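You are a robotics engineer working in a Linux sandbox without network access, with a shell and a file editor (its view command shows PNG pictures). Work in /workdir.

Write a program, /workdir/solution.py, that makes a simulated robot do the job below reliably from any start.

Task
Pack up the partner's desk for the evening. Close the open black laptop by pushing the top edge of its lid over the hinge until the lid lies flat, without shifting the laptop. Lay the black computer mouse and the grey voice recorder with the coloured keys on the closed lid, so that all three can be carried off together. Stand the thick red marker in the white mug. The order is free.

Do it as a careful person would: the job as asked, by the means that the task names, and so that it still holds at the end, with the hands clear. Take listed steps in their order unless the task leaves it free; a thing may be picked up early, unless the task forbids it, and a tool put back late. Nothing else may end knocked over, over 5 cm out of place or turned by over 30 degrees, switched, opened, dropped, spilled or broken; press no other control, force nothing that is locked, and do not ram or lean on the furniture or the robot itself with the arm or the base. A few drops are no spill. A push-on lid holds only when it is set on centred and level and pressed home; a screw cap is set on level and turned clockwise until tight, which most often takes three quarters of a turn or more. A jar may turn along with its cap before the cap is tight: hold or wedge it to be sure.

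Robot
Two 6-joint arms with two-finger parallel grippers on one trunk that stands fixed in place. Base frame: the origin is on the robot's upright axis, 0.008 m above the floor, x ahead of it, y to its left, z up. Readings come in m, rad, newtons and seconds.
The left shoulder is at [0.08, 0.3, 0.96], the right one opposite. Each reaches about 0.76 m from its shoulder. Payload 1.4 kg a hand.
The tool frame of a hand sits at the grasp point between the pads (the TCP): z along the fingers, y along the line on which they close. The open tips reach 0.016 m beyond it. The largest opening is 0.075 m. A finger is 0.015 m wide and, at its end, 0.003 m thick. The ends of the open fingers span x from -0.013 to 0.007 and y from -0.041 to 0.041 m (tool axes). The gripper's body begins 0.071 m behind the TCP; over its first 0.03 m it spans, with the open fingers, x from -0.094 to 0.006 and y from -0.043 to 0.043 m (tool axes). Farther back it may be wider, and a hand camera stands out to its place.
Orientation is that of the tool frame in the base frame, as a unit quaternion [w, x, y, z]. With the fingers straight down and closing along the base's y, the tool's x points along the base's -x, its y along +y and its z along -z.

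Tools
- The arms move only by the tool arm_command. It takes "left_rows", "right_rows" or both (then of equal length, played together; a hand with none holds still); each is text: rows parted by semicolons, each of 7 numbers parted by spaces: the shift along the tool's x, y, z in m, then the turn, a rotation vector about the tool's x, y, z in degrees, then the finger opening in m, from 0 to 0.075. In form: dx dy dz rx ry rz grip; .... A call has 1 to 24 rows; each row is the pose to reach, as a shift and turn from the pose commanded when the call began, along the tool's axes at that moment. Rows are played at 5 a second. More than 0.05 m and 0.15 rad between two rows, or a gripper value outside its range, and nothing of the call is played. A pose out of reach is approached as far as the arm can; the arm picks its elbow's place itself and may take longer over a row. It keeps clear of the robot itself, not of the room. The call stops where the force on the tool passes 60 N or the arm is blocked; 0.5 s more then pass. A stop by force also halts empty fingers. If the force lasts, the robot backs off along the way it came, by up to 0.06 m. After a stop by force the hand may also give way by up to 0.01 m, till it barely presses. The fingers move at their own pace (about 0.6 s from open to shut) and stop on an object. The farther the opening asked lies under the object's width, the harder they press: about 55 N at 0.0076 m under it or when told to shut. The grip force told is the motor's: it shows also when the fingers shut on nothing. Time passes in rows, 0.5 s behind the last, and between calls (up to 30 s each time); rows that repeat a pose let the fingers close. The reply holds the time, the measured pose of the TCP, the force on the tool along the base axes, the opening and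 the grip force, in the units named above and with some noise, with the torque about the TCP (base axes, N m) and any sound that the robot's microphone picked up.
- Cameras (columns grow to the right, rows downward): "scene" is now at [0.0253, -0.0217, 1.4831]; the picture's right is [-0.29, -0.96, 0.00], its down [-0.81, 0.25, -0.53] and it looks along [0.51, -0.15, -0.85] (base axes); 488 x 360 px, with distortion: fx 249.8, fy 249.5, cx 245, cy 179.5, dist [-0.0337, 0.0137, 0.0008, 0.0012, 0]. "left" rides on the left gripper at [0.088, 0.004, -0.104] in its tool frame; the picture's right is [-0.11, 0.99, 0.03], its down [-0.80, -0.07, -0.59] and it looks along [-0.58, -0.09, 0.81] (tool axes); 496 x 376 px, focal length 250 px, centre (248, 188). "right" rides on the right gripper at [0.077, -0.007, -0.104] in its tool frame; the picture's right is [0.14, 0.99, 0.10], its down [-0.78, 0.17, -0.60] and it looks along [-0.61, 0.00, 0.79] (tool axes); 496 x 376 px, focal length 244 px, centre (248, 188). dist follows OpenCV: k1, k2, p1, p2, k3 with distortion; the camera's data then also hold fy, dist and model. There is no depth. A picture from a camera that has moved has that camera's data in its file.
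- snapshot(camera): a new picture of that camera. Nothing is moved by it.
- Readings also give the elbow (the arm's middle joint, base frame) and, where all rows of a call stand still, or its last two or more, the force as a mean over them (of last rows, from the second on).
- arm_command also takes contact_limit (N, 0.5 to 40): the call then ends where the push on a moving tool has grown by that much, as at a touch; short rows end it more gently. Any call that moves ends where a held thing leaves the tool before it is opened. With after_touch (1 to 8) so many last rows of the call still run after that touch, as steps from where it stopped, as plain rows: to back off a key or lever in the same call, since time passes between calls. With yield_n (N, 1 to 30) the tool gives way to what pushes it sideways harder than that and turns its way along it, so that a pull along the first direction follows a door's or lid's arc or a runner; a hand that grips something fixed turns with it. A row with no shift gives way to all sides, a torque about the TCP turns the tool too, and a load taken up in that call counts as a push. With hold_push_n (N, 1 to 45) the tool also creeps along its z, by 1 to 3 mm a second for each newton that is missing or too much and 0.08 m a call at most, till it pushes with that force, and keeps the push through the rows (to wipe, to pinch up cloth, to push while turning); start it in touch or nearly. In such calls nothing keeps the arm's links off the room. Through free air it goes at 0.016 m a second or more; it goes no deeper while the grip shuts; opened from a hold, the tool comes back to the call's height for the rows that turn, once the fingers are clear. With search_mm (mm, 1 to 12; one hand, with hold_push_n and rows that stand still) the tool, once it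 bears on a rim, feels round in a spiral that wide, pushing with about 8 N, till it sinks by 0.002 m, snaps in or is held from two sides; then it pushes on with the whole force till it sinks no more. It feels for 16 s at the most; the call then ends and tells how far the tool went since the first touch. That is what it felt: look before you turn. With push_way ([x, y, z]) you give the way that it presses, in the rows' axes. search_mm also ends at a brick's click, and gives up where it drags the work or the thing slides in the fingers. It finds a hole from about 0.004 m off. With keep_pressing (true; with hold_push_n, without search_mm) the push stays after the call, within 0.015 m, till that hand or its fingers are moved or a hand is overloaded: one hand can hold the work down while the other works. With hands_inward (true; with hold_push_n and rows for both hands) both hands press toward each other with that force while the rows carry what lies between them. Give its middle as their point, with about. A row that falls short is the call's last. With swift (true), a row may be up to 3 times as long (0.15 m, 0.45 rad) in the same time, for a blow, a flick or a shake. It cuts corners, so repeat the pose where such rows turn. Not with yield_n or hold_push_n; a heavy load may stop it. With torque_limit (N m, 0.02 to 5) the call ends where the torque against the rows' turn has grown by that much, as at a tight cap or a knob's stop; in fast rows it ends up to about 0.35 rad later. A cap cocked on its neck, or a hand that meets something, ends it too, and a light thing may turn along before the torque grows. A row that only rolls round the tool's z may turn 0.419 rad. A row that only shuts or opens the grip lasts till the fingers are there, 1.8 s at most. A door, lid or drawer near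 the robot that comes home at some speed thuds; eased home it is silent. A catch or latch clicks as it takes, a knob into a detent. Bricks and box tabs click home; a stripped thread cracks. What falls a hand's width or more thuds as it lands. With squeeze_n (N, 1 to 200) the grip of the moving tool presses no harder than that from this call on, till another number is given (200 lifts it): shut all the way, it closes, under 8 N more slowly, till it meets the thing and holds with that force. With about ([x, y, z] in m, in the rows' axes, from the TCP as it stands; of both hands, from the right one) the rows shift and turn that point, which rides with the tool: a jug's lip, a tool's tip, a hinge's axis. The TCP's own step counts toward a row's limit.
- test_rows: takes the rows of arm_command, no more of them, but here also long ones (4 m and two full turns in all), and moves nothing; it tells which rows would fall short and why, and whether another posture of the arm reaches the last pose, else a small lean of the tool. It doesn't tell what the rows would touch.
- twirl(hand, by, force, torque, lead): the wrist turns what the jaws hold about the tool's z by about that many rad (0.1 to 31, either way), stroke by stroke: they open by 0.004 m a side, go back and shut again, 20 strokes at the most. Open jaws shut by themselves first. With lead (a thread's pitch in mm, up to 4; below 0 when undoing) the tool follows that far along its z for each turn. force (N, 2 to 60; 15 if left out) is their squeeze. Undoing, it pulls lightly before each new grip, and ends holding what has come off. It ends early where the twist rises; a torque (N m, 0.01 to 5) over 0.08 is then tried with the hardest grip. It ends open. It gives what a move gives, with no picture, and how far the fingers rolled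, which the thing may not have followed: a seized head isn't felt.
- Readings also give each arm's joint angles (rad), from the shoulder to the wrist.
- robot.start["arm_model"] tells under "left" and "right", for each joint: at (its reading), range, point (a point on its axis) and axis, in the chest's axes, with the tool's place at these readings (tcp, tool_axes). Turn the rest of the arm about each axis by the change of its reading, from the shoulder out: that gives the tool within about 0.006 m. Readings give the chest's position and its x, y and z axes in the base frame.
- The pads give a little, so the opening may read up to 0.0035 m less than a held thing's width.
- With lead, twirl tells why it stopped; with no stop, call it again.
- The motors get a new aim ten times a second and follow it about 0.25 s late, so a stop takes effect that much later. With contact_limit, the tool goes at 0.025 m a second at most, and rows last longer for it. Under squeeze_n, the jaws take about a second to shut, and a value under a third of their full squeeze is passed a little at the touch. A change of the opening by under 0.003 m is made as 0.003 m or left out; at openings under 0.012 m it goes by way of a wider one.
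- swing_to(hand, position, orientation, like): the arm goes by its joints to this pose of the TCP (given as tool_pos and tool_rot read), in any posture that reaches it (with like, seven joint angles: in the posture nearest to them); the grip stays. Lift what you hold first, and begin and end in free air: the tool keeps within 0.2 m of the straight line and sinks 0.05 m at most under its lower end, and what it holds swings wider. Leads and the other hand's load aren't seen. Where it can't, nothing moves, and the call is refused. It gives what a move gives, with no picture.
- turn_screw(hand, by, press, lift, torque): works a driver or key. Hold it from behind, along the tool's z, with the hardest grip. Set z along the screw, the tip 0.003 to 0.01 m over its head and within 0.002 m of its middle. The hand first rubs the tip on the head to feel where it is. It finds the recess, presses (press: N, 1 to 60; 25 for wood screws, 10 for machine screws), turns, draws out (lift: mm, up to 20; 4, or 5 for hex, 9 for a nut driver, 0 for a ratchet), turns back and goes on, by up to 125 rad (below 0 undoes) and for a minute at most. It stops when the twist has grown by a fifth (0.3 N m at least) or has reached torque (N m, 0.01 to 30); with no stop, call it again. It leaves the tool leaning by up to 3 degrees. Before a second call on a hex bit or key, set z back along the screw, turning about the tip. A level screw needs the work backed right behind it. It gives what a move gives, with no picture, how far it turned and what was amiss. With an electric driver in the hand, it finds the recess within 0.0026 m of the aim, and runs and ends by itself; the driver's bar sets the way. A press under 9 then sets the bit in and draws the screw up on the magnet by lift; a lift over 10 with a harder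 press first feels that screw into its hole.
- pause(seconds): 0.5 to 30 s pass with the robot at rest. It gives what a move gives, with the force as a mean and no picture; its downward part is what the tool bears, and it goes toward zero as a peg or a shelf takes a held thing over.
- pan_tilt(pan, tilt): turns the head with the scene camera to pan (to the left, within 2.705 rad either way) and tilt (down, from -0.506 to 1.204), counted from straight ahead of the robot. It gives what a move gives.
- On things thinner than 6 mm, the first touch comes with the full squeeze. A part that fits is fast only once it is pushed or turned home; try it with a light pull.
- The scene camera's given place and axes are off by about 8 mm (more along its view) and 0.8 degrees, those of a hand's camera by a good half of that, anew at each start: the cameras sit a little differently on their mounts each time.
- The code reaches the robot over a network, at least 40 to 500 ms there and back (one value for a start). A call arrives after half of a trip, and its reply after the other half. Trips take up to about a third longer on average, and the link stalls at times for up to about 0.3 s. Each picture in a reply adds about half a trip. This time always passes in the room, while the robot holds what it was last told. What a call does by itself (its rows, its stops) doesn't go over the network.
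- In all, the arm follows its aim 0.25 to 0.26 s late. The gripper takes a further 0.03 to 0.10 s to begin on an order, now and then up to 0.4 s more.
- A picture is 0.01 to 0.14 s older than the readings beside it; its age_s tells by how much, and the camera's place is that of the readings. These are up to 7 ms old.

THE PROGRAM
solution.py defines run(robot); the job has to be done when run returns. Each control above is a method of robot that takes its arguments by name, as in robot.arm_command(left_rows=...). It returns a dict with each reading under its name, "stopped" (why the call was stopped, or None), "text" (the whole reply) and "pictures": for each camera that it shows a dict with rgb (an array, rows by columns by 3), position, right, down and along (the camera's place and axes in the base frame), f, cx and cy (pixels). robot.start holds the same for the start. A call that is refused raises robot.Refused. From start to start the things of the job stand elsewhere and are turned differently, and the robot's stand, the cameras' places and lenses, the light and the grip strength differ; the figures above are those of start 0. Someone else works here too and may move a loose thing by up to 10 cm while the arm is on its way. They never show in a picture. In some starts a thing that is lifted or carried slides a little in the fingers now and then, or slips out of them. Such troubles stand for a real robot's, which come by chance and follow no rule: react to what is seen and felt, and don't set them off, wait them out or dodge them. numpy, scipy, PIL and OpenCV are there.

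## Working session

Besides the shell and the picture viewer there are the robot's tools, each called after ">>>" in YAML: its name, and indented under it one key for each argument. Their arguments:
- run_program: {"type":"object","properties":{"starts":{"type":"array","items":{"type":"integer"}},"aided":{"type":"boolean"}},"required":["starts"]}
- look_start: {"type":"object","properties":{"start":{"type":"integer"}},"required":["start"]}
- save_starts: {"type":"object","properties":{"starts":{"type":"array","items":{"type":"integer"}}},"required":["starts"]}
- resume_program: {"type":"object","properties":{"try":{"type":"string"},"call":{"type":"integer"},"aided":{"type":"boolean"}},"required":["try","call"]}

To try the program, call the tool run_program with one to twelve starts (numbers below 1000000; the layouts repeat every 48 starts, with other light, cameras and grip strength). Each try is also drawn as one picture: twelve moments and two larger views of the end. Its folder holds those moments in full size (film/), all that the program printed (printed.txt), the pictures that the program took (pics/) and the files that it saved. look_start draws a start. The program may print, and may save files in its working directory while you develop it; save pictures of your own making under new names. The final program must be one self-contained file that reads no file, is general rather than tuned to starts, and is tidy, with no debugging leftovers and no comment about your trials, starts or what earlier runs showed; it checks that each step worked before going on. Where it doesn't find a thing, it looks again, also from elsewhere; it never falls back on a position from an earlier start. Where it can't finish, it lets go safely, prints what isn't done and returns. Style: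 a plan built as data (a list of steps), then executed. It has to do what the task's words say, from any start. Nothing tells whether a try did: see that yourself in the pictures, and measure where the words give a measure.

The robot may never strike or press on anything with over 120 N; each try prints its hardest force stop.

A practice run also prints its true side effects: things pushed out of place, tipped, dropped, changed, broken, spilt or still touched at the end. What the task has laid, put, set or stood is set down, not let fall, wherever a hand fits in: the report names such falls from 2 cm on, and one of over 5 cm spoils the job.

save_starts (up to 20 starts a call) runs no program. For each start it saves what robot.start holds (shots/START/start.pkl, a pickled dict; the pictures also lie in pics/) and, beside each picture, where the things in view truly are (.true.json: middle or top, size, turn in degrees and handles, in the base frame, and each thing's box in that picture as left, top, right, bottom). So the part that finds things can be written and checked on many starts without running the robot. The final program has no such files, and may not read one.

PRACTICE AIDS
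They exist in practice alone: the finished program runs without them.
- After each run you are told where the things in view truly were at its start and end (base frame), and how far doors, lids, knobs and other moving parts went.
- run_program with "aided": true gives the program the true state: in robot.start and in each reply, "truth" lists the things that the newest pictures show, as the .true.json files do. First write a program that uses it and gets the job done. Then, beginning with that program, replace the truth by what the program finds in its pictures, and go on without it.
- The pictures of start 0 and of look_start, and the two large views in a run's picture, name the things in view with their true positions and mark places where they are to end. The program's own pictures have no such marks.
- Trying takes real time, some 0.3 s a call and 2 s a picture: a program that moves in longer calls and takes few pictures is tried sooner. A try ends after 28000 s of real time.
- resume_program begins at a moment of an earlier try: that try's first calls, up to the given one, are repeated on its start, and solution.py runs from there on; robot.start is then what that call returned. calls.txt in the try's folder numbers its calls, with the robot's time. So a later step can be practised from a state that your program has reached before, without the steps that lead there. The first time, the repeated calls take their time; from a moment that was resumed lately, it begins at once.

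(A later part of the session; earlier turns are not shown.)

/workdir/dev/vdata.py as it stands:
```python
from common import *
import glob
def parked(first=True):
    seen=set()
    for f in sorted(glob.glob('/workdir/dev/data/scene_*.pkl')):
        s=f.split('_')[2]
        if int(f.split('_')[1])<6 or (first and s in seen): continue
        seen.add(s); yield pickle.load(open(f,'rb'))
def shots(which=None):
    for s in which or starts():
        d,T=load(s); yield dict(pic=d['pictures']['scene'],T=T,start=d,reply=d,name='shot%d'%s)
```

```bash
cd /workdir/dev; cat parts/40_vision.py
```

```text
# ---------------------------------------------------------------- seeing


def ramp(value, low, high):
    return np.clip((value - low) / (high - low), 0, 1)


class View:
    """A picture with its camera, corrected by a shift and a turn; its colours are scaled so that the desk is white."""

    def __init__(self, picture, correction, desk, zoom):
        self.axes = turn(correction[3:]) @ [picture[name] for name in ("right", "down", "along")]
        self.origin = picture["position"] - correction[:3] @ self.axes
        self.focus = zoom * np.array([picture["f"], picture.get("fy", picture["f"])])
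        self.centre = zoom * np.array([picture["cx"], picture["cy"]]) - 0.5
        self.distortion = picture.get("dist", np.zeros(5))
        rgb = cv2.resize(picture["rgb"].astype(np.float32), None, fx=zoom, fy=zoom)
        self.extent = np.array(rgb.shape[1::-1])
        desk_points = grid(np.arange(0.36, 0.9, 0.012), np.arange(-0.6, 0.6, 0.012), [desk])
        colours = self.sample(rgb, desk_points[self.shows(desk_points)])
        if len(colours) < 20:
            raise Setback("the desk is not in view")
        ranked = colours[np.argsort(colours.sum(axis=1))]
        rgb /= np.maximum(np.median(ranked[len(ranked) // 2:], axis=0), 1)
        red, green, blue = np.moveaxis(rgb, -1, 0)
        self.light, self.tint = rgb.mean(axis=-1), np.ptp(rgb, axis=-1)
        self.colours = {"dark": ramp(rgb.max(axis=-1), 0.82, 0.32) * ramp(self.tint, 0.26, 0.13),
                        "red": ramp((red - np.maximum(green, blue)) / (red + 0.2), 0.08, 0.4),
                        "blue": ramp(np.minimum(blue - red, 4 * (green - red)) / (blue + 0.2), 0.06, 0.35),
                        "pale": np.zeros_like(self.light)}
        self.taken = np.zeros(self.light.shape, bool)
        self.contrasts = {}

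    def project(self, points):
        local = (points - self.origin) @ self.axes.T
        flat = np.clip(local[..., :2] / np.maximum(local[..., 2:], 0.005), -3, 3)
        k1, k2, p1, p2, k3 = self.distortion
        square, skew = dot(flat, flat)[..., None], np.array([p2, p1])
        swell = 1 + square * (k1 + square * (k2 + square * k3)) + 2 * (flat @ skew)[..., None]
        return self.centre + self.focus * (flat * swell + square * skew)

    def shows(self, points):
        pixels = self.project(points)
        return ((pixels >= 0) & (pixels <= self.extent - 1)).all(axis=-1)

    def sample(self, image, points):
        pixels = np.clip(np.rint(self.project(points)).astype(int), 0, self.extent - 1)
        return image[pixels[..., 1], pixels[..., 0]]

    def scale(self, point):
        """Pixels for each metre at the point."""
        return self.focus[0] / max(dot(point - self.origin, self.axes[2]), 0.05)

    def mask(self, parts, border=0):
        """The window of the picture that convex parts appear in, and their mask within it."""
        hulls = [cv2.convexHull(np.int32(16 * self.project(points)))[:, 0] for points in parts]
        corners = np.vstack(hulls) // 16
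        low = np.clip(corners.min(axis=0) - border, 0, self.extent - 1)
        high = np.clip(corners.max(axis=0) + border + 2, low + 1, self.extent)
        mask = np.zeros((high - low)[::-1], np.float32)
        for hull in hulls:
            cv2.fillConvexPoly(mask, hull - 16 * low.astype(np.int32), 1.0, shift=4)
        return np.s_[low[1]:high[1], low[0]:high[0]], mask

    def contrast(self, colour, blur):
        if (colour, blur) not in self.contrasts:
            self.contrasts[colour, blur] = self.colours[colour] - cv2.GaussianBlur(self.colours[colour], (0, 0), blur)
        return self.contrasts[colour, blur]

    def evidence(self, thing, blur):
        """For each patch of the thing, how much its colour stands out along its outline."""
        masks = {colour: self.mask(parts) for colour, parts in thing.patches().items()}
        return np.array([np.vdot(self.contrast(colour, blur)[window], mask)
                         for colour, (window, mask) in masks.items()])

    def ideal(self, thing, blur):
        """The evidence that a perfect picture would give."""
        masks = [self.mask(parts, 3 * blur)[1] for parts in thing.patches().values()]
        ideals = np.array([np.vdot(mask - cv2.GaussianBlur(mask, (0, 0), blur), mask) for mask in masks])
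        return np.maximum(ideals, 0.2 * ideals.max() + 1)

    def fit(self, guess, doubts, blurs, trust=0.003, starts=None):
        """Varies a guess along the rows of doubts until its outline fits; gives it and how well each patch does."""
        doubts = doubts[doubts.any(axis=1)]
        change = np.zeros(len(doubts))
        for blur in blurs:
            ideal = self.ideal(guess.varied(change @ doubts), blur)

            def misfit(trial):
                return trust * dot(trial, trial) - np.mean(self.evidence(guess.varied(trial @ doubts), blur) / ideal)

            if starts is not None and blur == blurs[0]:
                change = min(starts[:, :len(doubts)], key=misfit)
            simplex = change + np.eye(len(doubts) + 1, len(doubts), -1) * blur / blurs[0]
            change = minimize(misfit, change, method="Nelder-Mead",
                              options={"initial_simplex": simplex, "xatol": 0.02, "fatol": np.inf, "maxfev": 250}).x
        thing = guess.varied(change @ doubts)
        return thing, self.evidence(thing, blur) / ideal

    def blank(self, solids):
        """Takes solids that are accounted for out of the search for other things."""
        window, mask = self.mask([solid.corners(0.005) for solid in solids])
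        self.colours["dark"][window] *= 1 - mask
        self.taken[window] |= mask > 0
        self.contrasts = {}

    def blank_laptop(self, laptop):
        """Blanks the laptop; on its shut lid, what is uneven then counts as dark, and what is lighter as pale."""
        self.blank(laptop.solids())
        window, mask = self.mask([laptop.solids()[1].corners(-0.016 * (1 - UP))])
        if laptop.looks_shut and mask.any():
            light = self.light[window]
            edges = ndimage.gaussian_gradient_magnitude(np.log(light + 0.15), 2.0)
            relief = ramp(edges / max(np.median(edges[mask > 0]), 0.002), 2.0, 4.0) * mask
            self.colours["dark"][window] += ndimage.minimum_filter(ndimage.maximum_filter(relief, 9), 15)
            ground = ndimage.grey_opening(light, round(0.075 * self.scale(laptop.foot)))
            self.colours["pale"][window] = ramp(light - ground.clip(np.median(light[mask > 0])), 0.08, 0.25) * mask
            self.contrasts = {}

    def best_fit(self, guesses, doubts, blurs):
        """Fits the likeliest of the guesses; gives it and how well its worst patch does."""
        guess = max(guesses, key=lambda guess: self.evidence(guess, blurs[0]).min())
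        thing, qualities = self.fit(guess, np.diag(doubts), blurs)
        return thing, qualities.min()


CELL = 0.004
LEAST_QUALITY = {"dark": 0.17, "blue": 0.03, "red": 0.22, "pale": 0.25}


def desk_map(height):
    """A grid of points at a height, over all that lies ahead of the robot and near enough to be worked on."""
    x, y = np.arange(0.24, 0.92, CELL), np.arange(-0.7, 0.7, CELL)
    return np.stack(np.broadcast_arrays(x[:, None], y, height), axis=-1)


def peaks(scores, points, least, count):
    tops = (scores == ndimage.maximum_filter(scores, 9)) & (scores > least)
    return points[tops][np.argsort(-scores[tops])[:count]]


def fit_laptop(view, guesses, doubts, blurs, expected):
    """The best fit that the guesses lead to; of lid angles that look alike, the expected one is favoured."""
    def likeness(fit):
        match = view.evidence(fit[0], 12)[0] / np.sqrt(view.ideal(fit[0], 12)[0])
        return match * (1 - 0.15 * abs(fit[0].angle - expected))

    return max((view.best_fit([guess], doubts, blurs) for guess in guesses), key=likeness, default=(None, 0.0))


def find_laptop(view, desk, known):
    """Fits the laptop's outline where it was last seen, or else wherever the picture is dark; or gives None."""
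    expected = known.angle if known else np.pi / 2
    guesses = [Laptop(np.r_[known.foot[:2], desk], known.yaw, angle)
               for angle in np.radians([0, 6, *range(15, 121, 15)]) if known]
    old, old_quality = fit_laptop(view, guesses, [0.01, 0.01, 0.0, 0.04, 0.1], [12, 4], expected)
    DEBUG('   cand laptop known', old_quality, old and old.angle / DEG)
    if old_quality > 0.45:
        return old
    points = desk_map(desk)
    dark = ndimage.gaussian_filter(view.sample(view.colours["dark"], points), 0.1 / CELL, mode="constant")
    guesses = [Laptop(foot, yaw, angle) for foot in points[::10, ::10][dark[::10, ::10] > 0.25]
               for yaw, angle in grid(np.arange(18) * np.pi / 9, np.radians([60, 100] + [0, 30] * bool(known)))]
    guesses.sort(key=lambda guess: -view.evidence(guess, 24)[0])
    laptop, quality = fit_laptop(view, guesses[:6], [0.03, 0.03, 0.0, 0.2, 0.3], [24, 10, 4], expected)
    DEBUG('   cand laptop', quality)
    if quality > max(0.37 if known else 0.25, old_quality + 0.08):
        if known and laptop.looks_shut:
            laptop.yaw = known.yaw + wrap(laptop.yaw - known.yaw, np.pi)
        return laptop
    return old if old_quality > 0.2 else None


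def remoteness(world, name, points):
    """A penalty for places far from where the thing was last known to be."""
    if name not in world.things:
        return 0.0
    return 0.1 * ramp(np.linalg.norm((points - world.things[name].foot)[..., :2], axis=-1), 0.05, 0.35)


def find_thing(view, world, name, looks=None):
    """Fits a thing round the blobs of its colour, on the desk or the shut lid; gives the best fit or None."""
    size, looks = np.array(SIZES[name]), looks or PATCHES[name]
    colour, patch = list(looks.items())[-1]
    middle = (patch.min(axis=0) + patch.max(axis=0)) / 2 * size
    points = desk_map(world.desk + middle[2])
    on_laptop = world.laptop.margin(points) > 0
    points[on_laptop] += Laptop.SHUT_HEIGHT * UP
    blobs, spread = view.sample(view.colours[colour], points), np.ptp(patch * size, axis=0).max() / 4 / CELL
    blobs = ndimage.gaussian_filter(blobs, spread) - ndimage.gaussian_filter(blobs, 2 * spread)
    blur = max(round(0.6 * spread * CELL * view.scale(points.mean(axis=(0, 1)))), 5)
    best, best_quality = None, LEAST_QUALITY[colour]
    for spot in peaks(blobs * view.shows(points) * (world.laptop.looks_shut | ~on_laptop), points, 0.02, 8):
        guesses = [Thing(name, spot - frame(yaw) @ middle, yaw, size, looks) for yaw in np.arange(30) * np.pi / 15]
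        thing, quality = view.best_fit(guesses, [0.012, 0.012, 0.0, 0.2, 0.1 * (name == "mouse")], [blur, 4, 3])
        ring = carry(CIRCLE * (thing.size / 2 + 0.025), thing.foot + thing.size * UP / 2, frame(thing.yaw))
        quality -= np.mean(view.sample(view.colours[colour], ring) ** 3)
        quality -= max(abs(thing.size[0] / size[0] - 1) - 0.1, 0)
        quality *= view.shows(thing.patches()[colour][0]).all() * (1 - 5 * remoteness(world, name, thing.foot))
        DEBUG('   cand', name, round(quality, 2), np.round(thing.foot[:2], 2)) if quality > 0.5 * LEAST_QUALITY[colour] else None
        if quality > best_quality:
            best, best_quality = thing, quality
    return best


def find_recorder(view, world, name):
    """The recorder by its keys, or else, as glare may bleach these, by its pale top on the shut lid."""
    by_keys, known = find_thing(view, world, name), world.things.get(name)
    if by_keys or not known:
        return by_keys
    by_body = find_thing(view, world, name, {"pale": BODY[BODY[:, 2] > 0.5]})
    return by_body and replace(by_body, yaw=known.yaw + wrap(by_body.yaw - known.yaw, np.pi))


def find_mug(view, world, name="mug"):
    """Finds the mug by its light rim round a smooth, shaded opening, and its handle as a line beside it."""
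    size = np.array(SIZES[name])
    points = desk_map(world.desk + size[2])
    light = np.log(cv2.GaussianBlur(view.light, (0, 0), 1.0) + 0.05)

    def rim_score(middles):
        rim, wall, well = (middles[..., None, :] + CIRCLE * (size[0] / 2 - inset) for inset in (0.002, 0.009, 0.02))
        steps = np.tanh((view.sample(light, rim) - view.sample(light, wall)) / 0.09)
        shades = view.sample(light, well)
        smooth = np.abs(shades - np.roll(shades, 1, axis=-1)) < 0.09
        plain = smooth & (shades > -1.0) & (view.sample(view.tint, well) < 0.15)
        plain |= view.sample(view.colours["red"], well) > 0.1
        return steps.mean(axis=-1) * ramp(plain.mean(axis=-1), 0.2, 0.75) - 3 * remoteness(world, name, middles)

    spots = peaks(rim_score(points) * ~view.sample(view.taken, points), points, 0.15, 6)
    spots = spots[:, None] + grid(*[np.linspace(-CELL, CELL, 9)] * 2, [0.0])
    scores = rim_score(spots)
    DEBUG('   cand mug', np.round(np.sort(scores.max(axis=1, initial=0))[::-1][:2], 2))
    if scores.max(initial=0.0) < 0.62:
        return None
    foot = spots.reshape(-1, 3)[scores.argmax()] - size * UP
    yaws, bend = np.radians(np.arange(0, 360, 10)), np.linspace(-1.2, 1.2, 13)
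    handle = np.column_stack([0.04 + 0.031 * np.cos(bend), 0 * bend, 0.05 + 0.031 * np.sin(bend)])
    edges = np.minimum(ndimage.gaussian_gradient_magnitude(light, 1.0), 0.03)
    clean = ndimage.maximum_filter(np.maximum(view.tint / 0.2, view.colours["dark"] / 0.8), 9) < 1
    marks = view.sample(cv2.GaussianBlur(edges, (0, 0), 2.0) * clean, carry(handle, foot, frame(yaws)))
    return Thing(name, foot, yaws[np.sqrt(marks).sum(axis=1).argmax()], size)


def find_marker(view, world, name):
    """The marker where it lies, or else, if there is red within the mug's rim, upright in the mug."""
    mug = world.things.get("mug")
    if mug:
        opening = mug.foot + mug.size * UP + np.vstack([CIRCLE * radius for radius in np.linspace(0.005, 0.034, 8)])
        DEBUG('   red in mug', view.sample(view.colours["red"], opening).mean())
        if view.sample(view.colours["red"], opening).mean() > 0.02:
            return upright_marker(mug)
    return find_thing(view, world, name)


def find_bare(view, world):
    """Spots well inside the parts of the desk that hold nothing but the small things of the job."""
    points = desk_map(world.desk)
    plain = ((view.light > 0.6) & (ndimage.gaussian_gradient_magnitude(view.light, 2.5) < 0.009)
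             & (cv2.GaussianBlur(view.tint, (0, 0), 2.5) < 0.12))
    labels = ndimage.label(ndimage.binary_erosion(view.sample(plain, points) & view.shows(points), iterations=2))[0]
    beside_any, beside_small = (clearance(points[..., None, :], 0.0, world.solids(*without)[1:]) < 0.04
                                for without in ((), ("laptop", "mug")))
    bare = np.isin(labels, labels[beside_any & (labels > 0)]) | beside_small
    room = CELL * ndimage.distance_transform_edt(ndimage.binary_closing(bare, iterations=4))
    return points[::6, ::6][room[::6, ::6] > 0.035]


def find_tip(view, colour, root, tip, doubt):
    """Where, on its own level, the tip of a rod of that colour is seen; None if it is not near where it should be."""
    points = tip + doubt * grid(*[np.linspace(-1.2, 1.2, 101)] * 2, [0.0]).reshape(101, 101, 3)
    labels, count = ndimage.label(view.sample(view.colours[colour], points) > 0.42)
    if not count:
        return None
    points = points[labels == np.bincount(labels[labels > 0]).argmax()]
    to_root, to_tip = root - view.origin, tip - view.origin
    reach = points @ unit(to_tip - to_root * to_tip[2] / to_root[2])
    seen = points[reach > reach.max() - 0.009].mean(axis=0)
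    return seen if np.linalg.norm(seen - tip) < doubt and len(points) > 100 else None


FINDERS = {"recorder": find_recorder, "mug": find_mug, "marker": find_marker, "mouse": find_thing}


class Eyes:
    """Finds the things with the head's camera and looks closer with those of the hands."""

    GLANCES = [(0.0, 0.95), (0.3, 0.8), (-0.3, 0.8)]

    def __init__(self, robot, world):
        self.robot, self.world, self.glance = robot, world, None
        self.sightings = {camera: [] for camera in robot.start["pictures"]}
        self.corrections = {camera: np.zeros(6) for camera in self.sightings}
        self.head = None

    def look(self, camera, glance=GLANCES[0]):
        if camera == "scene" and glance != self.glance:
            self.robot.pan_tilt(pan=glance[0], tilt=glance[1])
            self.glance = glance
        picture = self.robot.snapshot(camera=camera)["pictures"][camera]
        return View(picture, self.corrections[camera], self.world.desk, 2 if camera == "scene" else 1)

    def survey(self):
        """Brings the world up to date; what is missed is looked for again with the head turned."""
        world = self.world
        world.unseen = {"laptop", *SIZES}
        for glance in self.GLANCES:
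            view = self.look("scene", glance)
            laptop = find_laptop(view, world.desk, world.laptop)
            if not laptop:
                continue
            if "laptop" in world.unseen:
                world.laptop, self.head, first_view = laptop, view.origin, view
                world.unseen.remove("laptop")
            view.blank_laptop(laptop)
            for name, find in FINDERS.items():
                thing = find(view, world, name)
                if thing and name in world.unseen:
                    world.things[name] = thing
                    world.unseen.remove(name)
                if name in world.things:
                    view.blank((thing or world.things[name]).solids()[:1])
            if not world.unseen:
                break
        if "laptop" in world.unseen:
            raise Setback("the laptop is not to be seen")
        world.bare = find_bare(first_view, world)
        DEBUG('survey', REPORT(world))

    def calibrate(self, camera, arm):
        """Corrects a camera's place on its mount so that it sees the arm's shut fingertips where they are read."""
        view, tip = self.look(camera), arm.pos + arm.rot @ TIP
        seen = find_tip(view, "dark", arm.pos - 0.004 * arm.rot[:, 0], tip, 0.042 if camera == "scene" else 0.014)
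        DEBUG('tip', camera, arm.side, None if seen is None else np.round((seen - tip) * 1000, 1))
        if seen is None:
            return
        old = self.corrections[camera]
        self.sightings[camera].append([(view.axes @ (tip - view.origin) - old[:3]) @ turn(old[3:]),
                                       unit(view.axes @ (seen - view.origin))])
        places, rays = np.swapaxes(self.sightings[camera], 0, 1)
        doubts = np.array([0.006, 0.006, 0.01, 0.01, 0.01, 0.01])

        def misfit(change):
            shift, swing = np.split(change * doubts, 2)
            return np.r_[(unit(places @ turn(swing).T + shift) - rays).ravel() / 0.004, change]

        self.corrections[camera] = doubts * least_squares(misfit, np.zeros(6)).x

    def inspect(self, arm, thing, least):
        """The thing where the arm has to go for it: as the hand's camera sees it, allowing for the arm's own errors.

        A fit farther afield counts only if it is much better; one by the body alone, without the colours, never does.
        """
        view, steps, fits = self.look(arm.side), np.linspace(-3, 3, 9), []
        body = {"dark": BODY} if thing.name == "recorder" and not self.world.is_raised(thing) else {}
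        thing = replace(thing, looks={**PATCHES[thing.name], **body})
        doubts = np.diag([0.0, 0.0, 0.0, 0.09, 0.04 * (thing.name == "mouse")])
        for spread in (0.004, 0.016):
            doubts[:3, :3] = np.linalg.cholesky(0.01 * np.linalg.inv(arm.stiffness) + np.diag(1 - UP) * spread ** 2).T
            fits.append(view.fit(thing, doubts, [12, 7, 4], 0.008, grid(steps, steps, steps, [0.0], [0.0])))
        near, far = (qualities[0] for _, qualities in fits)
        seen, qualities = fits[1] if far > 1.5 * near + 0.15 else fits[0]
        DEBUG('inspect', thing.name, np.round(qualities, 2), np.round((seen.foot - thing.foot) * 1000, 1), round((seen.yaw - thing.yaw) / DEG, 1), REPORT(World(things={thing.name: seen}, unseen=set())))
        DEBUG(NOTE(view, thing, seen))
        if qualities.sum() < least * np.sqrt(len(qualities)) or qualities[:len(PATCHES[thing.name])].sum() < 0.025:
            raise Setback(f"the {thing.name} is no longer where it was seen")
        return seen

    def search(self, arm, name):
        """Looks for a thing from a raised hand, whose view is lined up by the things that the head sees, too."""
        world, view = self.world, self.look(arm.side)
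        fingers = [Solid(arm.pos + arm.rot @ [-0.003, 0.0, z], arm.rot, np.array([0.01, thickness + 0.004, 0.01]))
                   for z, _, thickness in FINGER]
        view.blank_laptop(world.laptop)
        view.blank(fingers)
        found = {other: find(view, world, other) for other, find in FINDERS.items()}
        shifts = [world.things[other].foot - thing.foot for other, thing in found.items()
                  if thing and other not in world.unseen]
        shifts = [shift * (1 - UP) for shift in shifts if np.linalg.norm(shift) < 0.06] or [np.zeros(3)]
        DEBUG('search', name, found[name] and REPORT(World(things={name: found[name]}, unseen=set())), np.round(np.array(shifts) * 1000).tolist())
        if found[name]:
            world.things[name] = replace(found[name], foot=found[name].foot + np.median(shifts, axis=0))
            world.unseen.remove(name)
```

```bash
cd /workdir/dev; cat parts/10_geometry.py; sed -n 270,320p parts/50_planning.py; ls; ls /workdir/shots | wc -l
```

```text
"""Packs up the desk: shuts the laptop, lays the mouse and the recorder on it, stands the marker in the mug."""

import itertools
from dataclasses import dataclass, field, replace
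from functools import partial
from typing import Callable

import cv2
import numpy as np
from scipy import ndimage
from scipy.interpolate import interp1d
from scipy.optimize import least_squares, minimize
from scipy.spatial.transform import Rotation

UP = np.array([0.0, 0.0, 1.0])
DEG = np.pi / 180


class Setback(Exception):
    """A step did not go as meant; it may be tried again after a new look."""


# ---------------------------------------------------------------- geometry


def unit(v):
    v = np.asarray(v, float)
    return v / np.maximum(np.linalg.norm(v, axis=-1, keepdims=True), 1e-12)


def dot(a, b):
    return np.sum(a * b, axis=-1)


def wrap(angle, period=2 * np.pi):
    return (angle + period / 2) % period - period / 2


def heading(angle):
    angle = np.asarray(angle, float)
    return np.stack([np.cos(angle), np.sin(angle), np.zeros_like(angle)], axis=-1)


def turn(vector):
    return Rotation.from_rotvec(vector).as_matrix()


def turn_vector(matrix):
    return Rotation.from_matrix(matrix).as_rotvec()


def frame(yaw):
    """Upright axes whose x points along the heading."""
    cos, sin = np.cos(yaw)[..., None, None], np.sin(yaw)[..., None, None]
    return cos * np.diag(1 - UP) + sin * [[0, -1, 0], [1, 0, 0], [0, 0, 0]] + np.diag(UP)


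def carry(points, pos, rot):
    """Points given in the frames (pos, rot), in the base frame."""
    return points @ np.swapaxes(rot, -1, -2) + pos[..., None, :]


def grid(*axes):
    return np.array(list(itertools.product(*axes)), float)


def shortfall(value, least, ample):
    """A cost: nothing above ample, rising to one at least, and prohibitive below that."""
    return np.where(value < least, np.inf, np.clip((ample - value) / (ample - least), 0, 1) ** 2)


class Kinematics:
    """Closed-form model of one arm: a yaw joint, three pitch joints, a sideways joint and a roll."""

    MOVING = [0, 1, 3, 4, 5, 6]

    def __init__(self, model, chest):
        point = np.array(model["point"])[self.MOVING] + chest
        axis = np.array(model["axis"])[self.MOVING]
        tcp, rot = np.array(model["tcp"]) + chest, np.array(model["tool_axes"]).T
        wrist = point[5] + axis[5] * dot(point[4] - point[5], axis[5])
        self.base = np.array([point[0, 0], point[0, 1], point[1, 2]])
        self.offset = np.linalg.norm(point[1] - self.base)
        self.links = [np.linalg.norm(b - a) for a, b in zip(point[1:4], [point[2], point[3], wrist])]
        self.wrist_in_tool = rot.T @ (wrist - tcp)
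        angles = self.solve(tcp, rot)[0]
        across = heading(angles[0] + np.pi / 2)
        own_axes = [UP, across, across, across, unit(np.cross(across, rot[:, 2])), rot[:, 2]]
        self.sign = np.sign(dot(axis, np.array(own_axes)))
        self.zero = np.array(model["at"])[self.MOVING] - self.sign * angles
        ends = (np.array(model["range"])[self.MOVING] - self.zero[:, None]) * self.sign[:, None]
        self.low, self.high = ends.min(axis=1), ends.max(axis=1)

    def solve(self, pos, rot):
        """Angles for tool poses, and the length that the arm has to spare."""
        upper, fore, neck = self.links
        wrist = pos + rot @ self.wrist_in_tool - self.base
        yaw = np.arctan2(wrist[..., 1], wrist[..., 0])
        out, across = heading(yaw), heading(yaw + np.pi / 2)
        z = rot[..., 2]
        side = -np.arcsin(np.clip(dot(z, across), -1, 1))
        pitch = np.arctan2(-z[..., 2], dot(z, out))
        side_axis = unit(np.cross(across, z))
        roll = np.arctan2(-dot(side_axis, rot[..., 1]), dot(side_axis, rot[..., 0]))
        r = np.hypot(wrist[..., 0], wrist[..., 1]) - self.offset - neck * np.cos(pitch)
        h = wrist[..., 2] + neck * np.sin(pitch)
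        span = np.hypot(r, h)
        elbow = np.arccos(np.clip((span ** 2 - upper ** 2 - fore ** 2) / (2 * upper * fore), -1, 1))
        shoulder = -np.arctan2(h, r) - np.arctan2(fore * np.sin(elbow), upper + fore * np.cos(elbow))
        angles = np.stack([yaw, shoulder, elbow, wrap(pitch - shoulder - elbow), side, roll], axis=-1)
        return angles, upper + fore - span

    def chain(self, angles):
        """Shoulder, elbow, last pitch joint and wrist point."""
        out = heading(angles[..., 0])
        points = [self.base + self.offset * out]
        pitches = np.cumsum(angles[..., 1:4], axis=-1)
        for k, length in enumerate(self.links):
            pitch = pitches[..., k, None]
            points.append(points[-1] + length * (np.cos(pitch) * out - np.sin(pitch) * UP))
        return np.stack(points, axis=-2)

    def pose(self, angles):
        chain = self.chain(angles)
        neck = unit(chain[..., 3, :] - chain[..., 2, :])
        across = heading(angles[..., 0] + np.pi / 2)
        side, roll = angles[..., 4, None], angles[..., 5, None]
        z = np.cos(side) * neck - np.sin(side) * across
        side_axis = np.cross(across, neck)
        x = np.cos(roll) * side_axis + np.sin(roll) * np.cross(z, side_axis)
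        rot = np.stack([x, np.cross(z, x), z], axis=-1)
        return chain[..., 3, :] - rot @ self.wrist_in_tool, rot

    def levers(self, angles):
        """How the tool moves with each joint (m per rad), and the joints' axes."""
        chain, (pos, rot) = self.chain(angles), self.pose(angles)
        across = heading(angles[..., 0] + np.pi / 2)
        side_axis = np.cross(across, unit(chain[..., 3, :] - chain[..., 2, :]))
        axes = np.stack([UP + 0 * across, across, across, across, side_axis, rot[..., 2]], axis=-2)
        points = chain[..., [0, 0, 1, 2, 3, 3], :]
        points[..., 0, :] = self.base
        return np.cross(axes, pos[..., None, :] - points), axes

    def to_readings(self, angles):
        readings = np.zeros(7)
        readings[self.MOVING] = self.zero + self.sign * angles
        return readings

def standing_costs(world, arm, marker, pos, rot):
    """The cost of each standing pose (first axis) with each way to hold the marker."""
    feet, axes, cost = standing_poses(world.things["mug"], marker)
    return cost[:, None] + pose_cost(arm, carry(pos, feet, axes), axes[:, None] @ rot, 0.035,
                                     world.solids("marker"), world.desk, world.things["mug"].size[2] + 0.02)


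def plan_marker_grasp(world, arms, marker):
    """A grasp near one end of the lying marker with which it can then be stood in the mug, or None."""
    pos, rot, cost = holds(marker, np.arange(-30, 50, 7.5), [-12, -6, 0, 6, 12], [-0.042, 0.042])
    ends = frame(np.pi * (pos[:, 0] < 0))
    ways = (ends @ pos[..., None])[..., 0], ends @ rot, cost
    picks = np.array([pick_costs(world, arm, marker, ways) for arm in arms])
    costs = picks + np.array([standing_costs(world, arm, marker, *ways[:2]).min(axis=0) for arm in arms])[:, None]
    if not np.isfinite(costs).any():
        return None
    hand, end, way = np.unravel_index(costs.argmin(), costs.shape)
    DEBUG('marker cost', costs.min(), 'pick', picks[hand, end, way])
    return Grasp(arms[hand], end, ways[0][way], ways[1][way])


def standoff(world, arm, pos, rot, head, radius):
    """The least shift of a hand from a pose over the mug that lets the head see that far round the mug's middle."""
    far, way, rise = grid(np.linspace(0.0, 0.25, 11), np.radians(np.arange(0, 360, 30)), [0.0, 0.03]).T
    shifts = far[:, None] * heading(way) + np.outer(rise, UP)
    points, radii = arm.spheres(arm.within_reach(pos + shifts, rot), 0.02)
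    sight = in_sight(points, radii, head, world.things["mug"].foot + SIZES["mug"][2] * UP)
    costs = far + rise + 5 * np.maximum(radius - sight, 0) + (clearance(points, radii, world.solids("marker")) < 0.01)
    return shifts[costs.argmin()]


def route(world, arm, goal, load=np.empty((0, 3)), ignore=()):
    """Postures that take the hand and the points of its load to the goal, rising or drawing in as little as may be."""
    solids = world.solids(*ignore) + arm.other.solids()
    postures = np.array([arm.aim, goal])
    ends, rots = arm.kin.pose(postures)
    reaches = np.linalg.norm((ends - arm.kin.base)[:, :2], axis=1)
    best, best_excess = None, -0.02
    rises = [0.0, 0.015, 0.03, 0.05, 0.08, 0.11, 0.15, 0.19, 0.24, 0.3, 0.36]
    for rise, tuck in sorted(grid(rises, [0.0, 0.1, 0.2]), key=sum):
        detours = (np.outer(np.maximum(ends[:, 2].min() + rise - ends[:, 2], 0), UP)
                   - np.maximum(reaches - max(reaches.max() - tuck, 0.3), 0)[:, None] * heading(postures[:, 0]))
        up, down = (arm.within_reach(np.linspace(pos, pos + detour, 2 + int(np.linalg.norm(detour) / 0.03)), rot)
                    for pos, rot, detour in zip(ends, rots, detours))
        pos, rot = arm.kin.pose(np.linspace(up[-1], down[-1], 3 + int(np.abs(up[-1] - down[-1]).max() / 0.07)))
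        pos[:, 2] = np.linspace(pos[0, 2], pos[-1, 2], len(pos))
        path = np.vstack([up[:-1], arm.within_reach(pos, rot), down[-2::-1]])
        pos, rot = arm.kin.pose(path)
        points, radii = arm.spheres(path, arm.width)
        points = np.concatenate([points, carry(load, pos, rot)], axis=1) - DROOP * UP
aims.py
blocked.py
build.py
collect.py
common.py
data
dbg.sh
e1.py
e2.py
e3.py
e4.py
e5.py
e6.py
e7.py
e8.py
ed.py
endm.py
exp1.py
exp2.py
exp_drag.py
exp_fric.py
exp_fric2.py
exp_fric3.py
exp_nip.py
eyes_truth.py
feas.py
feas_lid.py
final_051.py
final_054.py
fl2.py
force.py
holdlog.py
insp_data.py
insp_t2.py
insp_test.py
kin.py
lap3.pkl
lap_stat.pkl
lap_stat.py
lap_stat2.py
lap_stat3.py
lidlog.py
lidsum.sh
ll2.py
mont.py
nohold.py
offs.py
only_lid.py
ov.py
ov2.py
parts
parts_bak_033
parts_bak_040
parts_bak_045
parts_bak_047
parts_bak_050
parts_bak_054
parts_old
pushes.sh
sh1.py
shape.py
sol.py
stiff.py
t1.py
t2.py
t3.py
t32.py
t4.py
tail.py
trk.py
truth.py
tug_map.py
vdata.py
vt1.py
vt10.py
vt11.py
vt2.py
vt3.py
vt4.py
vt5.py
vt6.py
vt7.py
vt8.py
vt9.py
56
```

```bash
cd /workdir; ls runs | tail -30; ls runs/055_start1013 runs/055_start1013/pics | head -60; cat runs/055_start1013/debug.txt | cut -c1-220 | head -120; cat dev/build.py; cat dev/mont.py
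```

```text
051_start40
051_start41
051_start42
051_start43
051_start44
051_start45
051_start46
051_start47
052_start38
053_start130
053_start359
053_start360
053_start361
053_start363
053_start366
053_start38
054_start1008
054_start1010
054_start1012
054_start1013
054_start1015
054_start1016
054_start1020
054_start1027
054_start1039
054_start1040
054_start1041
054_start1046
055_start1013
055_start1039
runs/055_start1013:
calls.txt
debug.txt
film
film.png
fit_252_recorder.jpg
fit_254_recorder.jpg
fit_256_recorder.jpg
fit_289_mouse.jpg
fit_291_mouse.jpg
fit_293_mouse.jpg
fit_314_mouse.jpg
fit_316_mouse.jpg
fit_318_mouse.jpg
fit_347_marker.jpg
fit_349_marker.jpg
fit_351_marker.jpg
log.pkl
pics
printed.txt
solution.py

runs/055_start1013/pics:
000_left.json
000_left.png
000_right.json
000_right.png
000_scene.json
000_scene.png
008_scene.json
008_scene.png
012_left.json
012_left.png
020_scene.json
020_scene.png
027_right.json
027_right.png
034_scene.json
034_scene.png
038_scene.json
038_scene.png
118_scene.json
118_scene.png
192_scene.json
192_scene.png
228_scene.json
228_scene.png
281_scene.json
281_scene.png
286_left.json
286_left.png
288_left.json
288_left.png
290_left.json
290_left.png
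319_scene.json
319_scene.png
325_right.json
325_right.png
327_right.json
  # STEP find the laptop
  #    snap 6 scene
  #    cand laptop known 0.0 None
  #    cand laptop 0.6765012
  #    cand recorder 0.21 [0.5  0.06]
  #    cand mug [0.93 0.69]
  #    red in mug 0.0
  #    cand marker 0.54 [0.57 0.27]
  #    cand mouse 0.67 [0.69 0.04]
  #    cand mouse 0.13 [0.82 0.06]
  # survey L(16,-14,-4|-0 a103.2/102.3) rec(17,-9,-4|-0) mug(22,-7,-4|64) mar(16,-6,-4|-1) mou(23,-11,-4|-1)
  # STEP feel the desk's height
  # touch cost left 2.2446 [0.48  0.404] pitch 90
  #    snap 9 left
  # tip left left [-1.3  2.3 -0. ]
  #    sink [-0.4  0.1 21.6] 0
  #    sink [ 0.1  0.8 11.1] 0
  #    sink [-0.   0.4  6.3] 0
  #    sink [0.2 0.2 3.7] 2
  #    sink [0.2 0.3 3.4] 7
  #    sink [0.4 0.5 3. ] 12
  # desk 0.753 [0.754, 0.849]
  #    snap 16 scene
  # tip scene left [14.5 -7.6  0. ]
  # touch cost right 1.8557 [ 0.432 -0.58 ] pitch 90
  #    snap 21 right
  # tip right right [-3.6  5.8  0. ]
  #    sink [-0.3 -0.2 20.6] 0
  #    sink [-0.6  1.2  9.8] 0
  #    sink [-2.   0.6  4.6] 0
  #    sink [-1.6  0.9  4.3] 5
  #    sink [-1.8  0.7  4.1] 10
  # desk 0.754 [0.754, 0.849]
  #    snap 27 scene
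  # tip scene right [ 3.4 -4.8 -0. ]
  #    snap 30 scene
  #    cand laptop known 0.6107471 100.8523
  #    cand recorder 0.2 [0.48 0.07]
  #    cand mug [0.93 0.56]
  #    red in mug 0.0
  #    cand marker 0.52 [0.55 0.28]
  #    cand mouse 0.67 [0.67 0.04]
  #    cand mouse 0.14 [0.8  0.06]
  # survey L(3,-3,0|0 a100.9/102.3) rec(4,-1,0|-1) mug(2,-1,0|54) mar(-5,1,0|-0) mou(5,-1,0|-1)
  # STEP shut the laptop
  # plan right 0.075 0.9476 [33.12 40.85  0.55]
  #    held [ 1. -3.  0.] [-0.   0.2 -7.9]
  # miss 0.0066
  #    lid 100 [ 5. -2.] [-1.  0. -3.] 0 102.2
  #    held [ 0. -2. -2.] [  3.3  -0.9 -17. ]
  #    lid 99 [ 7. -2.] [-3.  0. -7.] 1 102.2
  #    held [ 0. -2. -4.] [  5.3  -1.4 -22.6]
  #    lid 99 [ 7. -1.] [ -6.   0. -11.] 2 102.2
  #    held [-1.  0. -7.] [  7.4  -2.  -28.8]
  #    lid 98 [ 5. -1.] [ -8.   0. -15.] 3 102.1
  #    held [ -2.   2. -13.] [  9.3  -2.5 -31.6]
  #    lid 98 [ 5. -1.] [-11.   0. -19.] 4 101.8
  #    held [ -1.   2. -12.] [ 11.6  -3.3 -31.5]
  #    lid 96 [ 4. -1.] [-13.  -0. -21.] 0 100.3
  #    lid 95 [ 2. -0.] [-12.  -0. -22.] 0 99.4
  #    lid 94 [3. 1.] [-12.   0. -21.] 0 98.5
  #    lid 93 [3. 1.] [-12.  -0. -21.] 0 97.5
  #    lid 92 [5. 2.] [-11.  -0. -21.] 0 96.5
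  #    lid 90 [5. 3.] [-11.  -0. -22.] 0 94.7
  #    lid 87 [5. 4.] [-10.  -0. -21.] 0 91.6
  #    lid 83 [7. 6.] [-11.  -0. -20.] 0 87.8
  #    lid 79 [7. 8.] [ -9.  -1. -21.] 0 83.9
  #    lid 75 [ 6. 10.] [ -8.  -1. -20.] 0 79.3
  #    held [ -1.   2. -12.] [  9.5  -2.6 -31.6]
  #    lid 70 [ 6. 12.] [ -8.  -1. -20.] 0 74.3
  #    snap 97 scene
  #    cand laptop known 0.610031 73.01
  #    cand recorder 0.19 [0.48 0.07]
  #    cand mug [0.93 0.57]
  #    red in mug 0.0
  #    cand marker 0.52 [0.55 0.28]
  #    cand mouse 0.67 [0.67 0.04]
  #    cand mouse 0.09 [0.8  0.06]
  # survey L(4,-3,0|0 a73.0/74.2) rec(4,-1,0|-1) mug(2,-1,0|54) mar(-5,1,0|-0) mou(4,-2,0|-3)
  # STEP shut the laptop
  # plan right 0.0 0.5134 [21.53 37.01  0.55]
  #    held [-0. -3.  4.] [ 0.2  0.  -8.5]
  # miss 0.0017
  #    lid 73 [-5. -1.] [-1. -0. -3.] 1 74.2
  #    held [-0. -1. -0.] [  2.2  -0.2 -15. ]
  #    lid 73 [-5. -1.] [-1. -0. -5.] 2 74.1
  #    lid 73 [-5. -1.] [-2. -1. -8.] 3 74.1
  #    held [-1.  0. -5.] [  4.4  -1.  -20.1]
  #    lid 73 [-6. -1.] [ -4.  -1. -10.] 4 74.0
  #    lid 73 [-6. -2.] [ -4.  -1. -13.] 5 74.0
  #    held [ 0.  0. -4.] [  6.9  -1.9 -21.2]
  #    lid 72 [-6. -1.] [ -6.  -1. -16.] 6 73.8
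  #    lid 71 [-8. -1.] [ -7.  -0. -16.] 0 71.9
  #    lid 68 [-8. -1.] [ -7.  -0. -16.] 0 69.0
  #    lid 63 [-10.  -0.] [ -7.  -1. -15.] 0 64.3
  #    lid 58 [-11.  -0.] [ -6.  -1. -15.] 0 59.8
  #    lid 53 [-10.   0.] [ -3.  -2. -14.] 0 55.4
  #    held [-1.  1. -5.] [  4.7  -1.  -21.1]
  #    lid 53 [-10.  -1.] [ -9.   1. -20.] 1 55.2
  #    held [ 0.  1. -4.] [  6.7  -1.6 -21.1]
  #    lid 51 [-9. -0.] [ -7.  -1. -21.] 0 54.5
  #    lid 51 [-10.  -0.] [-11.   1. -26.] 1 54.4
  #    lid 44 [-10.   0.] [-10.   1. -27.] 0 47.0
  #    held [ 1.  2. -5.] [  8.2  -1.8 -21.2]
  #    lid 37 [-10.  -0.] [ -1.  -1. -25.] 0 35.2
  #    snap 163 scene
  #    cand laptop known 0.5460534 35.3257
  #    cand recorder 0.21 [0.48 0.07]
  #    cand mug [0.93 0.58]
  #    red in mug 0.0
  #    cand marker 0.52 [0.55 0.28]
  #    cand mouse 0.67 [0.67 0.04]
  #    cand mouse 0.13 [0.8  0.05]
  # survey L(1,-3,0|-0 a35.3/35.1) rec(4,0,0|-1) mug(2,-1,0|54) mar(-2,0,0|-0) mou(4,-2,0|-4)
  # STEP shut the laptop
  # plan right 0.0 0.1971 None
  # miss -0.0027
  #    lid 35 [5. 2.] [-1. -0. -2.] 1 35.0
  #    lid 35 [5. 3.] [-2. -0. -6.] 2 35.0
  #    lid 35 [6. 3.] [-3. -0. -9.] 3 35.0
import glob,sys,re
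mode=sys.argv[1] if len(sys.argv)>1 else 'dev'
src=''.join(open(f).read() for f in sorted(glob.glob('/workdir/dev/parts/*.py')))
if mode=='final':
    src=''.join(l for l in src.splitlines(True) if not l.strip().startswith('DEBUG('))
    open('/workdir/solution.py','w').write(src)
else:
    src+=open('/workdir/dev/tail.py').read()
    open('/workdir/dev/sol.py','w').write(src)
    for extra in sys.argv[2:]: src+=open(extra).read()
    open('/workdir/solution.py','w').write(src)
import sys,glob
from PIL import Image, ImageDraw
d,lo,n=sys.argv[1],int(sys.argv[2]),int(sys.argv[3])
fs=[f for f in sorted(glob.glob('/workdir/runs/%s/pics/*.png'%d)) if int(f.split('/')[-1][:3])>=lo][:n]
W=Image.new('RGB',(496*3,376*((len(fs)+2)//3)))
for i,f in enumerate(fs):
    m=Image.open(f).convert('RGB'); ImageDraw.Draw(m).text((5,5),f.split('/')[-1],fill=(255,255,0)); W.paste(m,(496*(i%3),376*(i//3)))
W.save(sys.argv[4])
```

```bash
cd /workdir; sed -n 120,160p runs/055_start1013/debug.txt | cut -c1-220; ls shots | head -60 | tr '\n' ' '; cat shots/5/pics/*scene.true.json 2>/dev/null | head -c 3000
```

```text
  #    lid 35 [6. 3.] [-3. -0. -9.] 3 35.0
  #    lid 35 [6. 3.] [ -4.   0. -13.] 4 34.9
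  #    lid 35 [6. 3.] [ -5.   0. -17.] 5 34.9
  #    lid 34 [7. 3.] [ -6.  -0. -19.] 6 34.8
  #    lid 32 [8. 3.] [ -6.   0. -20.] 0 33.2
  #    lid 29 [8. 3.] [ -5.   0. -19.] 0 30.5
  #    lid 26 [7. 3.] [ -4.   0. -18.] 0 26.2
  #    lid 22 [6. 3.] [ -2.   0. -19.] 0 22.6
  #    lid 18 [7. 3.] [ -1.   0. -19.] 0 18.8
  #    lid 12 [19.  5.] [ -4.   0. -15.] 0 18.8
Setback: the fingers slipped off the lid
  #    snap 197 scene
  #    cand laptop known 0.4983935 16.4778
  #    cand recorder 0.21 [0.48 0.07]
  #    cand mug [0.94 0.6 ]
  #    red in mug 0.0
  #    cand marker 0.53 [0.56 0.28]
  #    cand mouse 0.67 [0.67 0.04]
  #    cand mouse 0.1 [0.8  0.06]
  # survey L(2,-2,0|0 a16.5/18.7) rec(4,-1,0|-1) mug(2,-1,0|64) mar(-2,0,0|-0) mou(4,-2,0|-3)
  # STEP shut the laptop
  # plan right 0.0 0.187 None
  # miss 0.0067
  #    lid 16 [1. 3.] [-1. -1. -3.] 1 18.6
  #    lid 16 [1. 3.] [-1. -1. -7.] 2 18.6
  #    lid 16 [1. 3.] [ -1.  -0. -10.] 3 18.6
  #    lid 16 [2. 4.] [ -1.  -0. -14.] 4 18.5
  #    lid 16 [3. 4.] [ -1.  -1. -17.] 5 18.5
  #    lid 15 [5. 6.] [ -0.  -0. -20.] 0 17.7
  #    lid 13 [6. 7.] [  0.   0. -20.] 0 15.9
  #    lid 11 [7. 8.] [  0.   0. -21.] 0 13.2
  #    lid 8 [7. 7.] [  0.   0. -21.] 0 10.2
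  #    lid 3 [6. 7.] [  0.   1. -20.] 0 5.7
  #    lid 0 [6. 6.] [  0.   0. -21.] 0 2.1
  #    lid 0 [4. 5.] [  0.   1. -20.] 0 0.8
  #    lid 0 [4. 5.] [  0.   0. -21.] 0 -0.0
  #    lid 0 [4. 5.] [ -0.  -0. -24.] 1 -0.0
  #    lid 0 [4. 6.] [  0.   0. -26.] 2 -0.0
  #    lid 0 [5. 7.] [  0.  -0. -28.] 3 -0.0
  #    lid 0 [5. 8.] [  0.   0. -29.] 0 -0.0
  #    lid 0 [6. 9.] [ -0.  -0. -32.] 1 -0.0
0 1 10 11 12 13 14 15 16 17 18 19 2 20 21 22 23 24 25 26 27 28 29 3 30 31 32 33 34 35 4 48 49 5 50 51 52 53 54 55 56 57 58 59 6 60 61 62 63 64 65 66 67 7 8 9 {"time_s": 0.0, "things": [{"name": "partner laptop lid", "centre": [0.597, -0.277, 0.893], "handles": [[0.618, -0.284, 1.002]], "moves": "turns", "axis": [0.31, 0.95, 0.0], "pivot": [0.571, -0.268, 0.774], "now": 102.3, "shut_open": [0.0, 105.0], "box": [215, 105, 335, 175]}, {"name": "computer mouse", "centre": [0.67, 0.046, 0.771], "size": [0.064, 0.106, 0.035], "yaw": 107.0, "tilt": 0, "foot_top_z": [0.754, 0.789], "box": [164, 161, 188, 186]}, {"name": "partner laptop", "centre": [0.457, -0.231, 0.761], "size": [0.36, 0.245, 0.015], "yaw": -108.0, "tilt": 0, "foot_top_z": [0.754, 0.769], "box": [212, 174, 337, 244]}, {"name": "voice recorder", "centre": [0.478, 0.068, 0.765], "size": [0.056, 0.14, 0.022], "yaw": 14.0, "tilt": 0, "foot_top_z": [0.754, 0.776], "box": [153, 206, 202, 242]}, {"name": "marker", "centre": [0.557, 0.281, 0.763], "size": [0.138, 0.015, 0.018], "yaw": 158.0, "tilt": 0, "foot_top_z": [0.754, 0.772], "box": [97, 199, 117, 239]}, {"name": "mug", "centre": [0.667, 0.185, 0.801], "size": [0.116, 0.078, 0.095], "yaw": -84.0, "tilt": 0, "foot_top_z": [0.754, 0.849], "handles": [[0.673, 0.132, 0.809]], "box": [110, 160, 150, 195]}, {"name": "partner laptop print key", "centre": [0.452, -0.387, 0.768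], "handles": [[0.452, -0.387, 0.771]], "moves": "slides", "axis": [0.0, 0.0, -1.0], "now": -0.0, "shut_open": [0.0, 0.002], "box": [316, 189, 322, 199]}, {"name": "partner laptop power key", "centre": [0.503, -0.403, 0.768], "handles": [[0.503, -0.403, 0.771]], "moves": "slides", "axis": [0.0, 0.0, -1.0], "now": -0.0, "shut_open": [0.0, 0.002]}, {"name": "voice recorder record key", "centre": [0.479, 0.065, 0.778], "handles": [[0.479, 0.065, 0.781]], "moves": "slides", "axis": [0.0, 0.0, -1.0], "now": -0.0, "shut_open": [0.0, 0.002], "box": [174, 216, 182, 225]}, {"name": "voice recorder stop key", "centre": [0.484, 0.043, 0.778], "handles": [[0.484, 0.043, 0.781]], "moves": "slides", "axis": [0.0, 0.0, -1.0], "now": -0.0, "shut_open": [0.0, 0.002], "box": [181, 212, 189, 222]}, {"name": "voice recorder play key", "centre": [0.49, 0.022, 0.778], "handles": [[0.49, 0.022, 0.781]], "moves": "slides", "axis": [0.0, 0.0, -1.0], "now": -0.0, "shut_open": [0.0, 0.002], "box": [188, 209, 195, 218]}]}
```

View /workdir/runs/055_start1013/pics/192_scene.png

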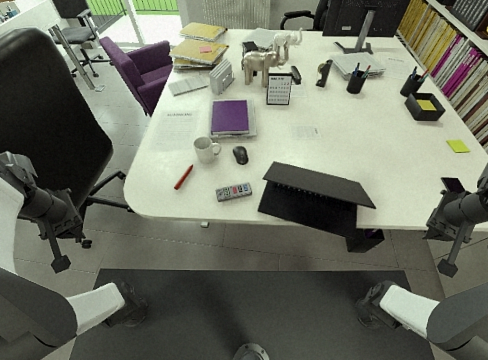

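```bash
cd /workdir; sed -n 160,200p runs/055_start1013/debug.txt | cut -c1-220; cat dev/tail.py; python3 dev/mont.py 055_start1013 192 3 /tmp/m.png
```

```text
  #    lid 0 [6. 9.] [ -0.  -0. -32.] 1 -0.0
  #    lid 0 [6. 9.] [ -0.  -0. -34.] 2 -0.0
  #    lid 0 [6. 9.] [  0.  -0. -37.] 3 -0.0
  #    snap 247 scene
  #    cand laptop known 0.46838582 0.0404
  #    cand recorder 0.21 [0.48 0.07]
  #    cand mug [0.93 0.57]
  #    red in mug 0.0
  #    cand marker 0.53 [0.56 0.28]
  #    cand mouse 0.67 [0.67 0.04]
  #    cand mouse 0.09 [0.8  0.06]
  # survey L(2,-4,0|-0 a0.0/-0.0) rec(4,0,0|-1) mug(2,-1,0|64) mar(1,-1,0|-0) mou(5,-1,0|-1)
  # STEP lay the voice recorder on the lid
  # transfer cost 0.5288 pick 0.5288 best pick 0.0212
  # grasp left tilt 38 lean 0 [ 0.4545 -0.1588  0.7775]
  #    snap 252 left
  # inspect recorder [0.62 0.46 0.35] [-4.1 -1.8  8.7] 1.5 rec(0,-2,8|0)
  #    snap 254 left
  # inspect recorder [0.62 0.39 0.36] [-5.3  2.3  8.6] 1.6 rec(-1,2,8|0)
  #    snap 256 left
  # inspect recorder [0.63 0.39 0.28] [-4.1  6.  10.7] 1.6 rec(0,6,10|0)
  #    sink [-1.5 -0.3 14.8] 0
  #    sink [-1.3 -0.5  8.7] 0
  #    sink [ 0.1 -0.5  5.9] 0
  #    sink [ 1.2 -0.2  0.5] 0
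  #    sink [ 2.6 -0.8 -3.1] 0
  #    sink [ 2.1 -1.7 -6.7] 0
  #    sink [ 1.7 -0.8 -8.6] 3
  #    sink [ 1.6 -0.9 -9.1] 8
  #    sink [ 1.7 -1.2 -9.8] 12
  # down -0.0098
  # grip 0.0555 [ 0.3 -1.8 -9.5]
  #    sink [-0.2  0.3 11.3] 0
  #    sink [0.5 0.5 6.4] 0
  #    sink [ 0.7 -1.2  5.6] 4
  #    sink [ 2.8 -3.5  6.6] 10
  #    sink [ 3.1 -5.9  6.3] 15
  # set down 0.0063 0.0555
  #    snap 283 scene
  #    cand laptop known 0.46785724 0.0
  #    cand recorder 0.08 [ 0.47 -0.16]


def DEBUG(*a):
    if a[0] is None: return
    print('  #', *[np.round(x, 4) if isinstance(x, (float, np.ndarray)) else x for x in a])


TRUTH = {}


def NOTE(view, thing, seen):
    import os
    if os.path.exists('vdata.py'): return
    im = np.ascontiguousarray(LAST['rgb']).copy()
    for t, col in ((thing, (0, 120, 255)), (seen, (0, 255, 0))):
        for parts in t.patches().values():
            for p in parts: cv2.polylines(im, [cv2.convexHull(np.int32(view.project(p) * 16))], True, col, 1, cv2.LINE_AA, 4)
    cv2.imwrite('fit_%03d_%s.jpg' % (LAST['call'], thing.name), im[..., ::-1])


LAST = {}


def REPORT(world):
    if 'partner laptop' not in TRUTH or 'partner laptop lid' not in TRUTH:
        return ' '.join('%s(%d,%d,%d|%d)' % (n[:3], *np.round(t.foot * 1000), t.yaw / DEG) for n, t in {**({'laptop': world.laptop} if world.laptop else {}), **world.things}.items()) + (' a%.1f' % (world.laptop.angle / DEG) if world.laptop else '') + ' unseen %s' % world.unseen * bool(world.unseen)
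    w, out = true_world(TRUTH), []
    if world.laptop:
        out.append('L(%d,%d,%d|%.0f a%.1f/%.1f)' % (*np.round((world.laptop.foot - w.laptop.foot) * 1000), wrap(world.laptop.yaw - w.laptop.yaw) / DEG, world.laptop.angle / DEG, w.laptop.angle / DEG))
    for n, t in world.things.items():
        if n in w.things:
            out.append('%s(%d,%d,%d|%.0f)' % (n[:3], *np.round((t.foot - w.things[n].foot) * 1000), wrap(t.yaw - w.things[n].yaw, np.pi * (1 + (n == 'mug'))) / DEG))
    return ' '.join(out) + ' unseen %s' % world.unseen * bool(world.unseen)


_run = run


def run(robot):
    import pickle, traceback
    for c in ('left', 'right', 'scene'):
        if c not in robot.start['pictures']: robot.start['pictures'][c] = robot.snapshot(camera=c)['pictures'][c]
    log = [('start', {}, robot.start)]
    TRUTH.clear()
    TRUTH.update({t['name']: t for t in robot.start.get('truth', [])})

    class Logged:
        Refused, start = robot.Refused, robot.start

        def __getattr__(self, name):
            def call(**kw):
                reply = getattr(robot, name)(**kw)
                log.append((name, kw, reply))
                TRUTH.update({t['name']: t for t in reply.get('truth', [])})
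                extra = [l for l in reply['text'].splitlines() if not l.startswith(('left_', 'right_', 'left joints', 'right joints', 'chest', 'head', 'time', 'taken', 'truth', 'stops so'))]
                if name == 'snapshot': LAST.update(rgb=reply['pictures'][kw['camera']]['rgb'], call=len(log) - 1); DEBUG('   snap', len(log) - 1, kw['camera'])
                elif extra and name != 'test_rows': DEBUG('call', len(log) - 1, extra)
                return reply
            return call
    import io, contextlib, sys
    buf = io.StringIO()
    try:
        with contextlib.redirect_stdout(buf):
            try:
                _run(Logged())
            except Exception:
                print(traceback.format_exc()[-900:])
    finally:
        open('debug.txt', 'w').write(buf.getvalue())
        print(''.join(l for l in buf.getvalue().splitlines(True) if not l.startswith('  #')), end='')
        pickle.dump(log, open('log.pkl', 'wb'))


def true_world(T):
    desk = T['mug']['foot_top_z'][0] if 'mug' in T else T['partner laptop']['foot_top_z'][0]
    w = World(desk)
    t = T['partner laptop']
    w.laptop = Laptop(np.array([*t['centre'][:2], desk]), (t['yaw'] - 90) * DEG, T['partner laptop lid']['now'] * DEG)
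    for n, k in [('mouse', 'computer mouse'), ('recorder', 'voice recorder'), ('marker', 'marker'), ('mug', 'mug')]:
        if k not in T: continue
        t = T[k]; foot = np.array([*t['centre'][:2], t['foot_top_z'][0]]); yaw = t['yaw'] * DEG; size = np.array(SIZES[n])
        if n in ('mouse', 'recorder'): yaw += np.pi / 2; size = np.array(t['size'])[[1, 0, 2]]
        if n == 'mug': foot = foot - 0.019 * heading(yaw)
        w.things[n] = Thing(n, foot, yaw, size)
    return w
```

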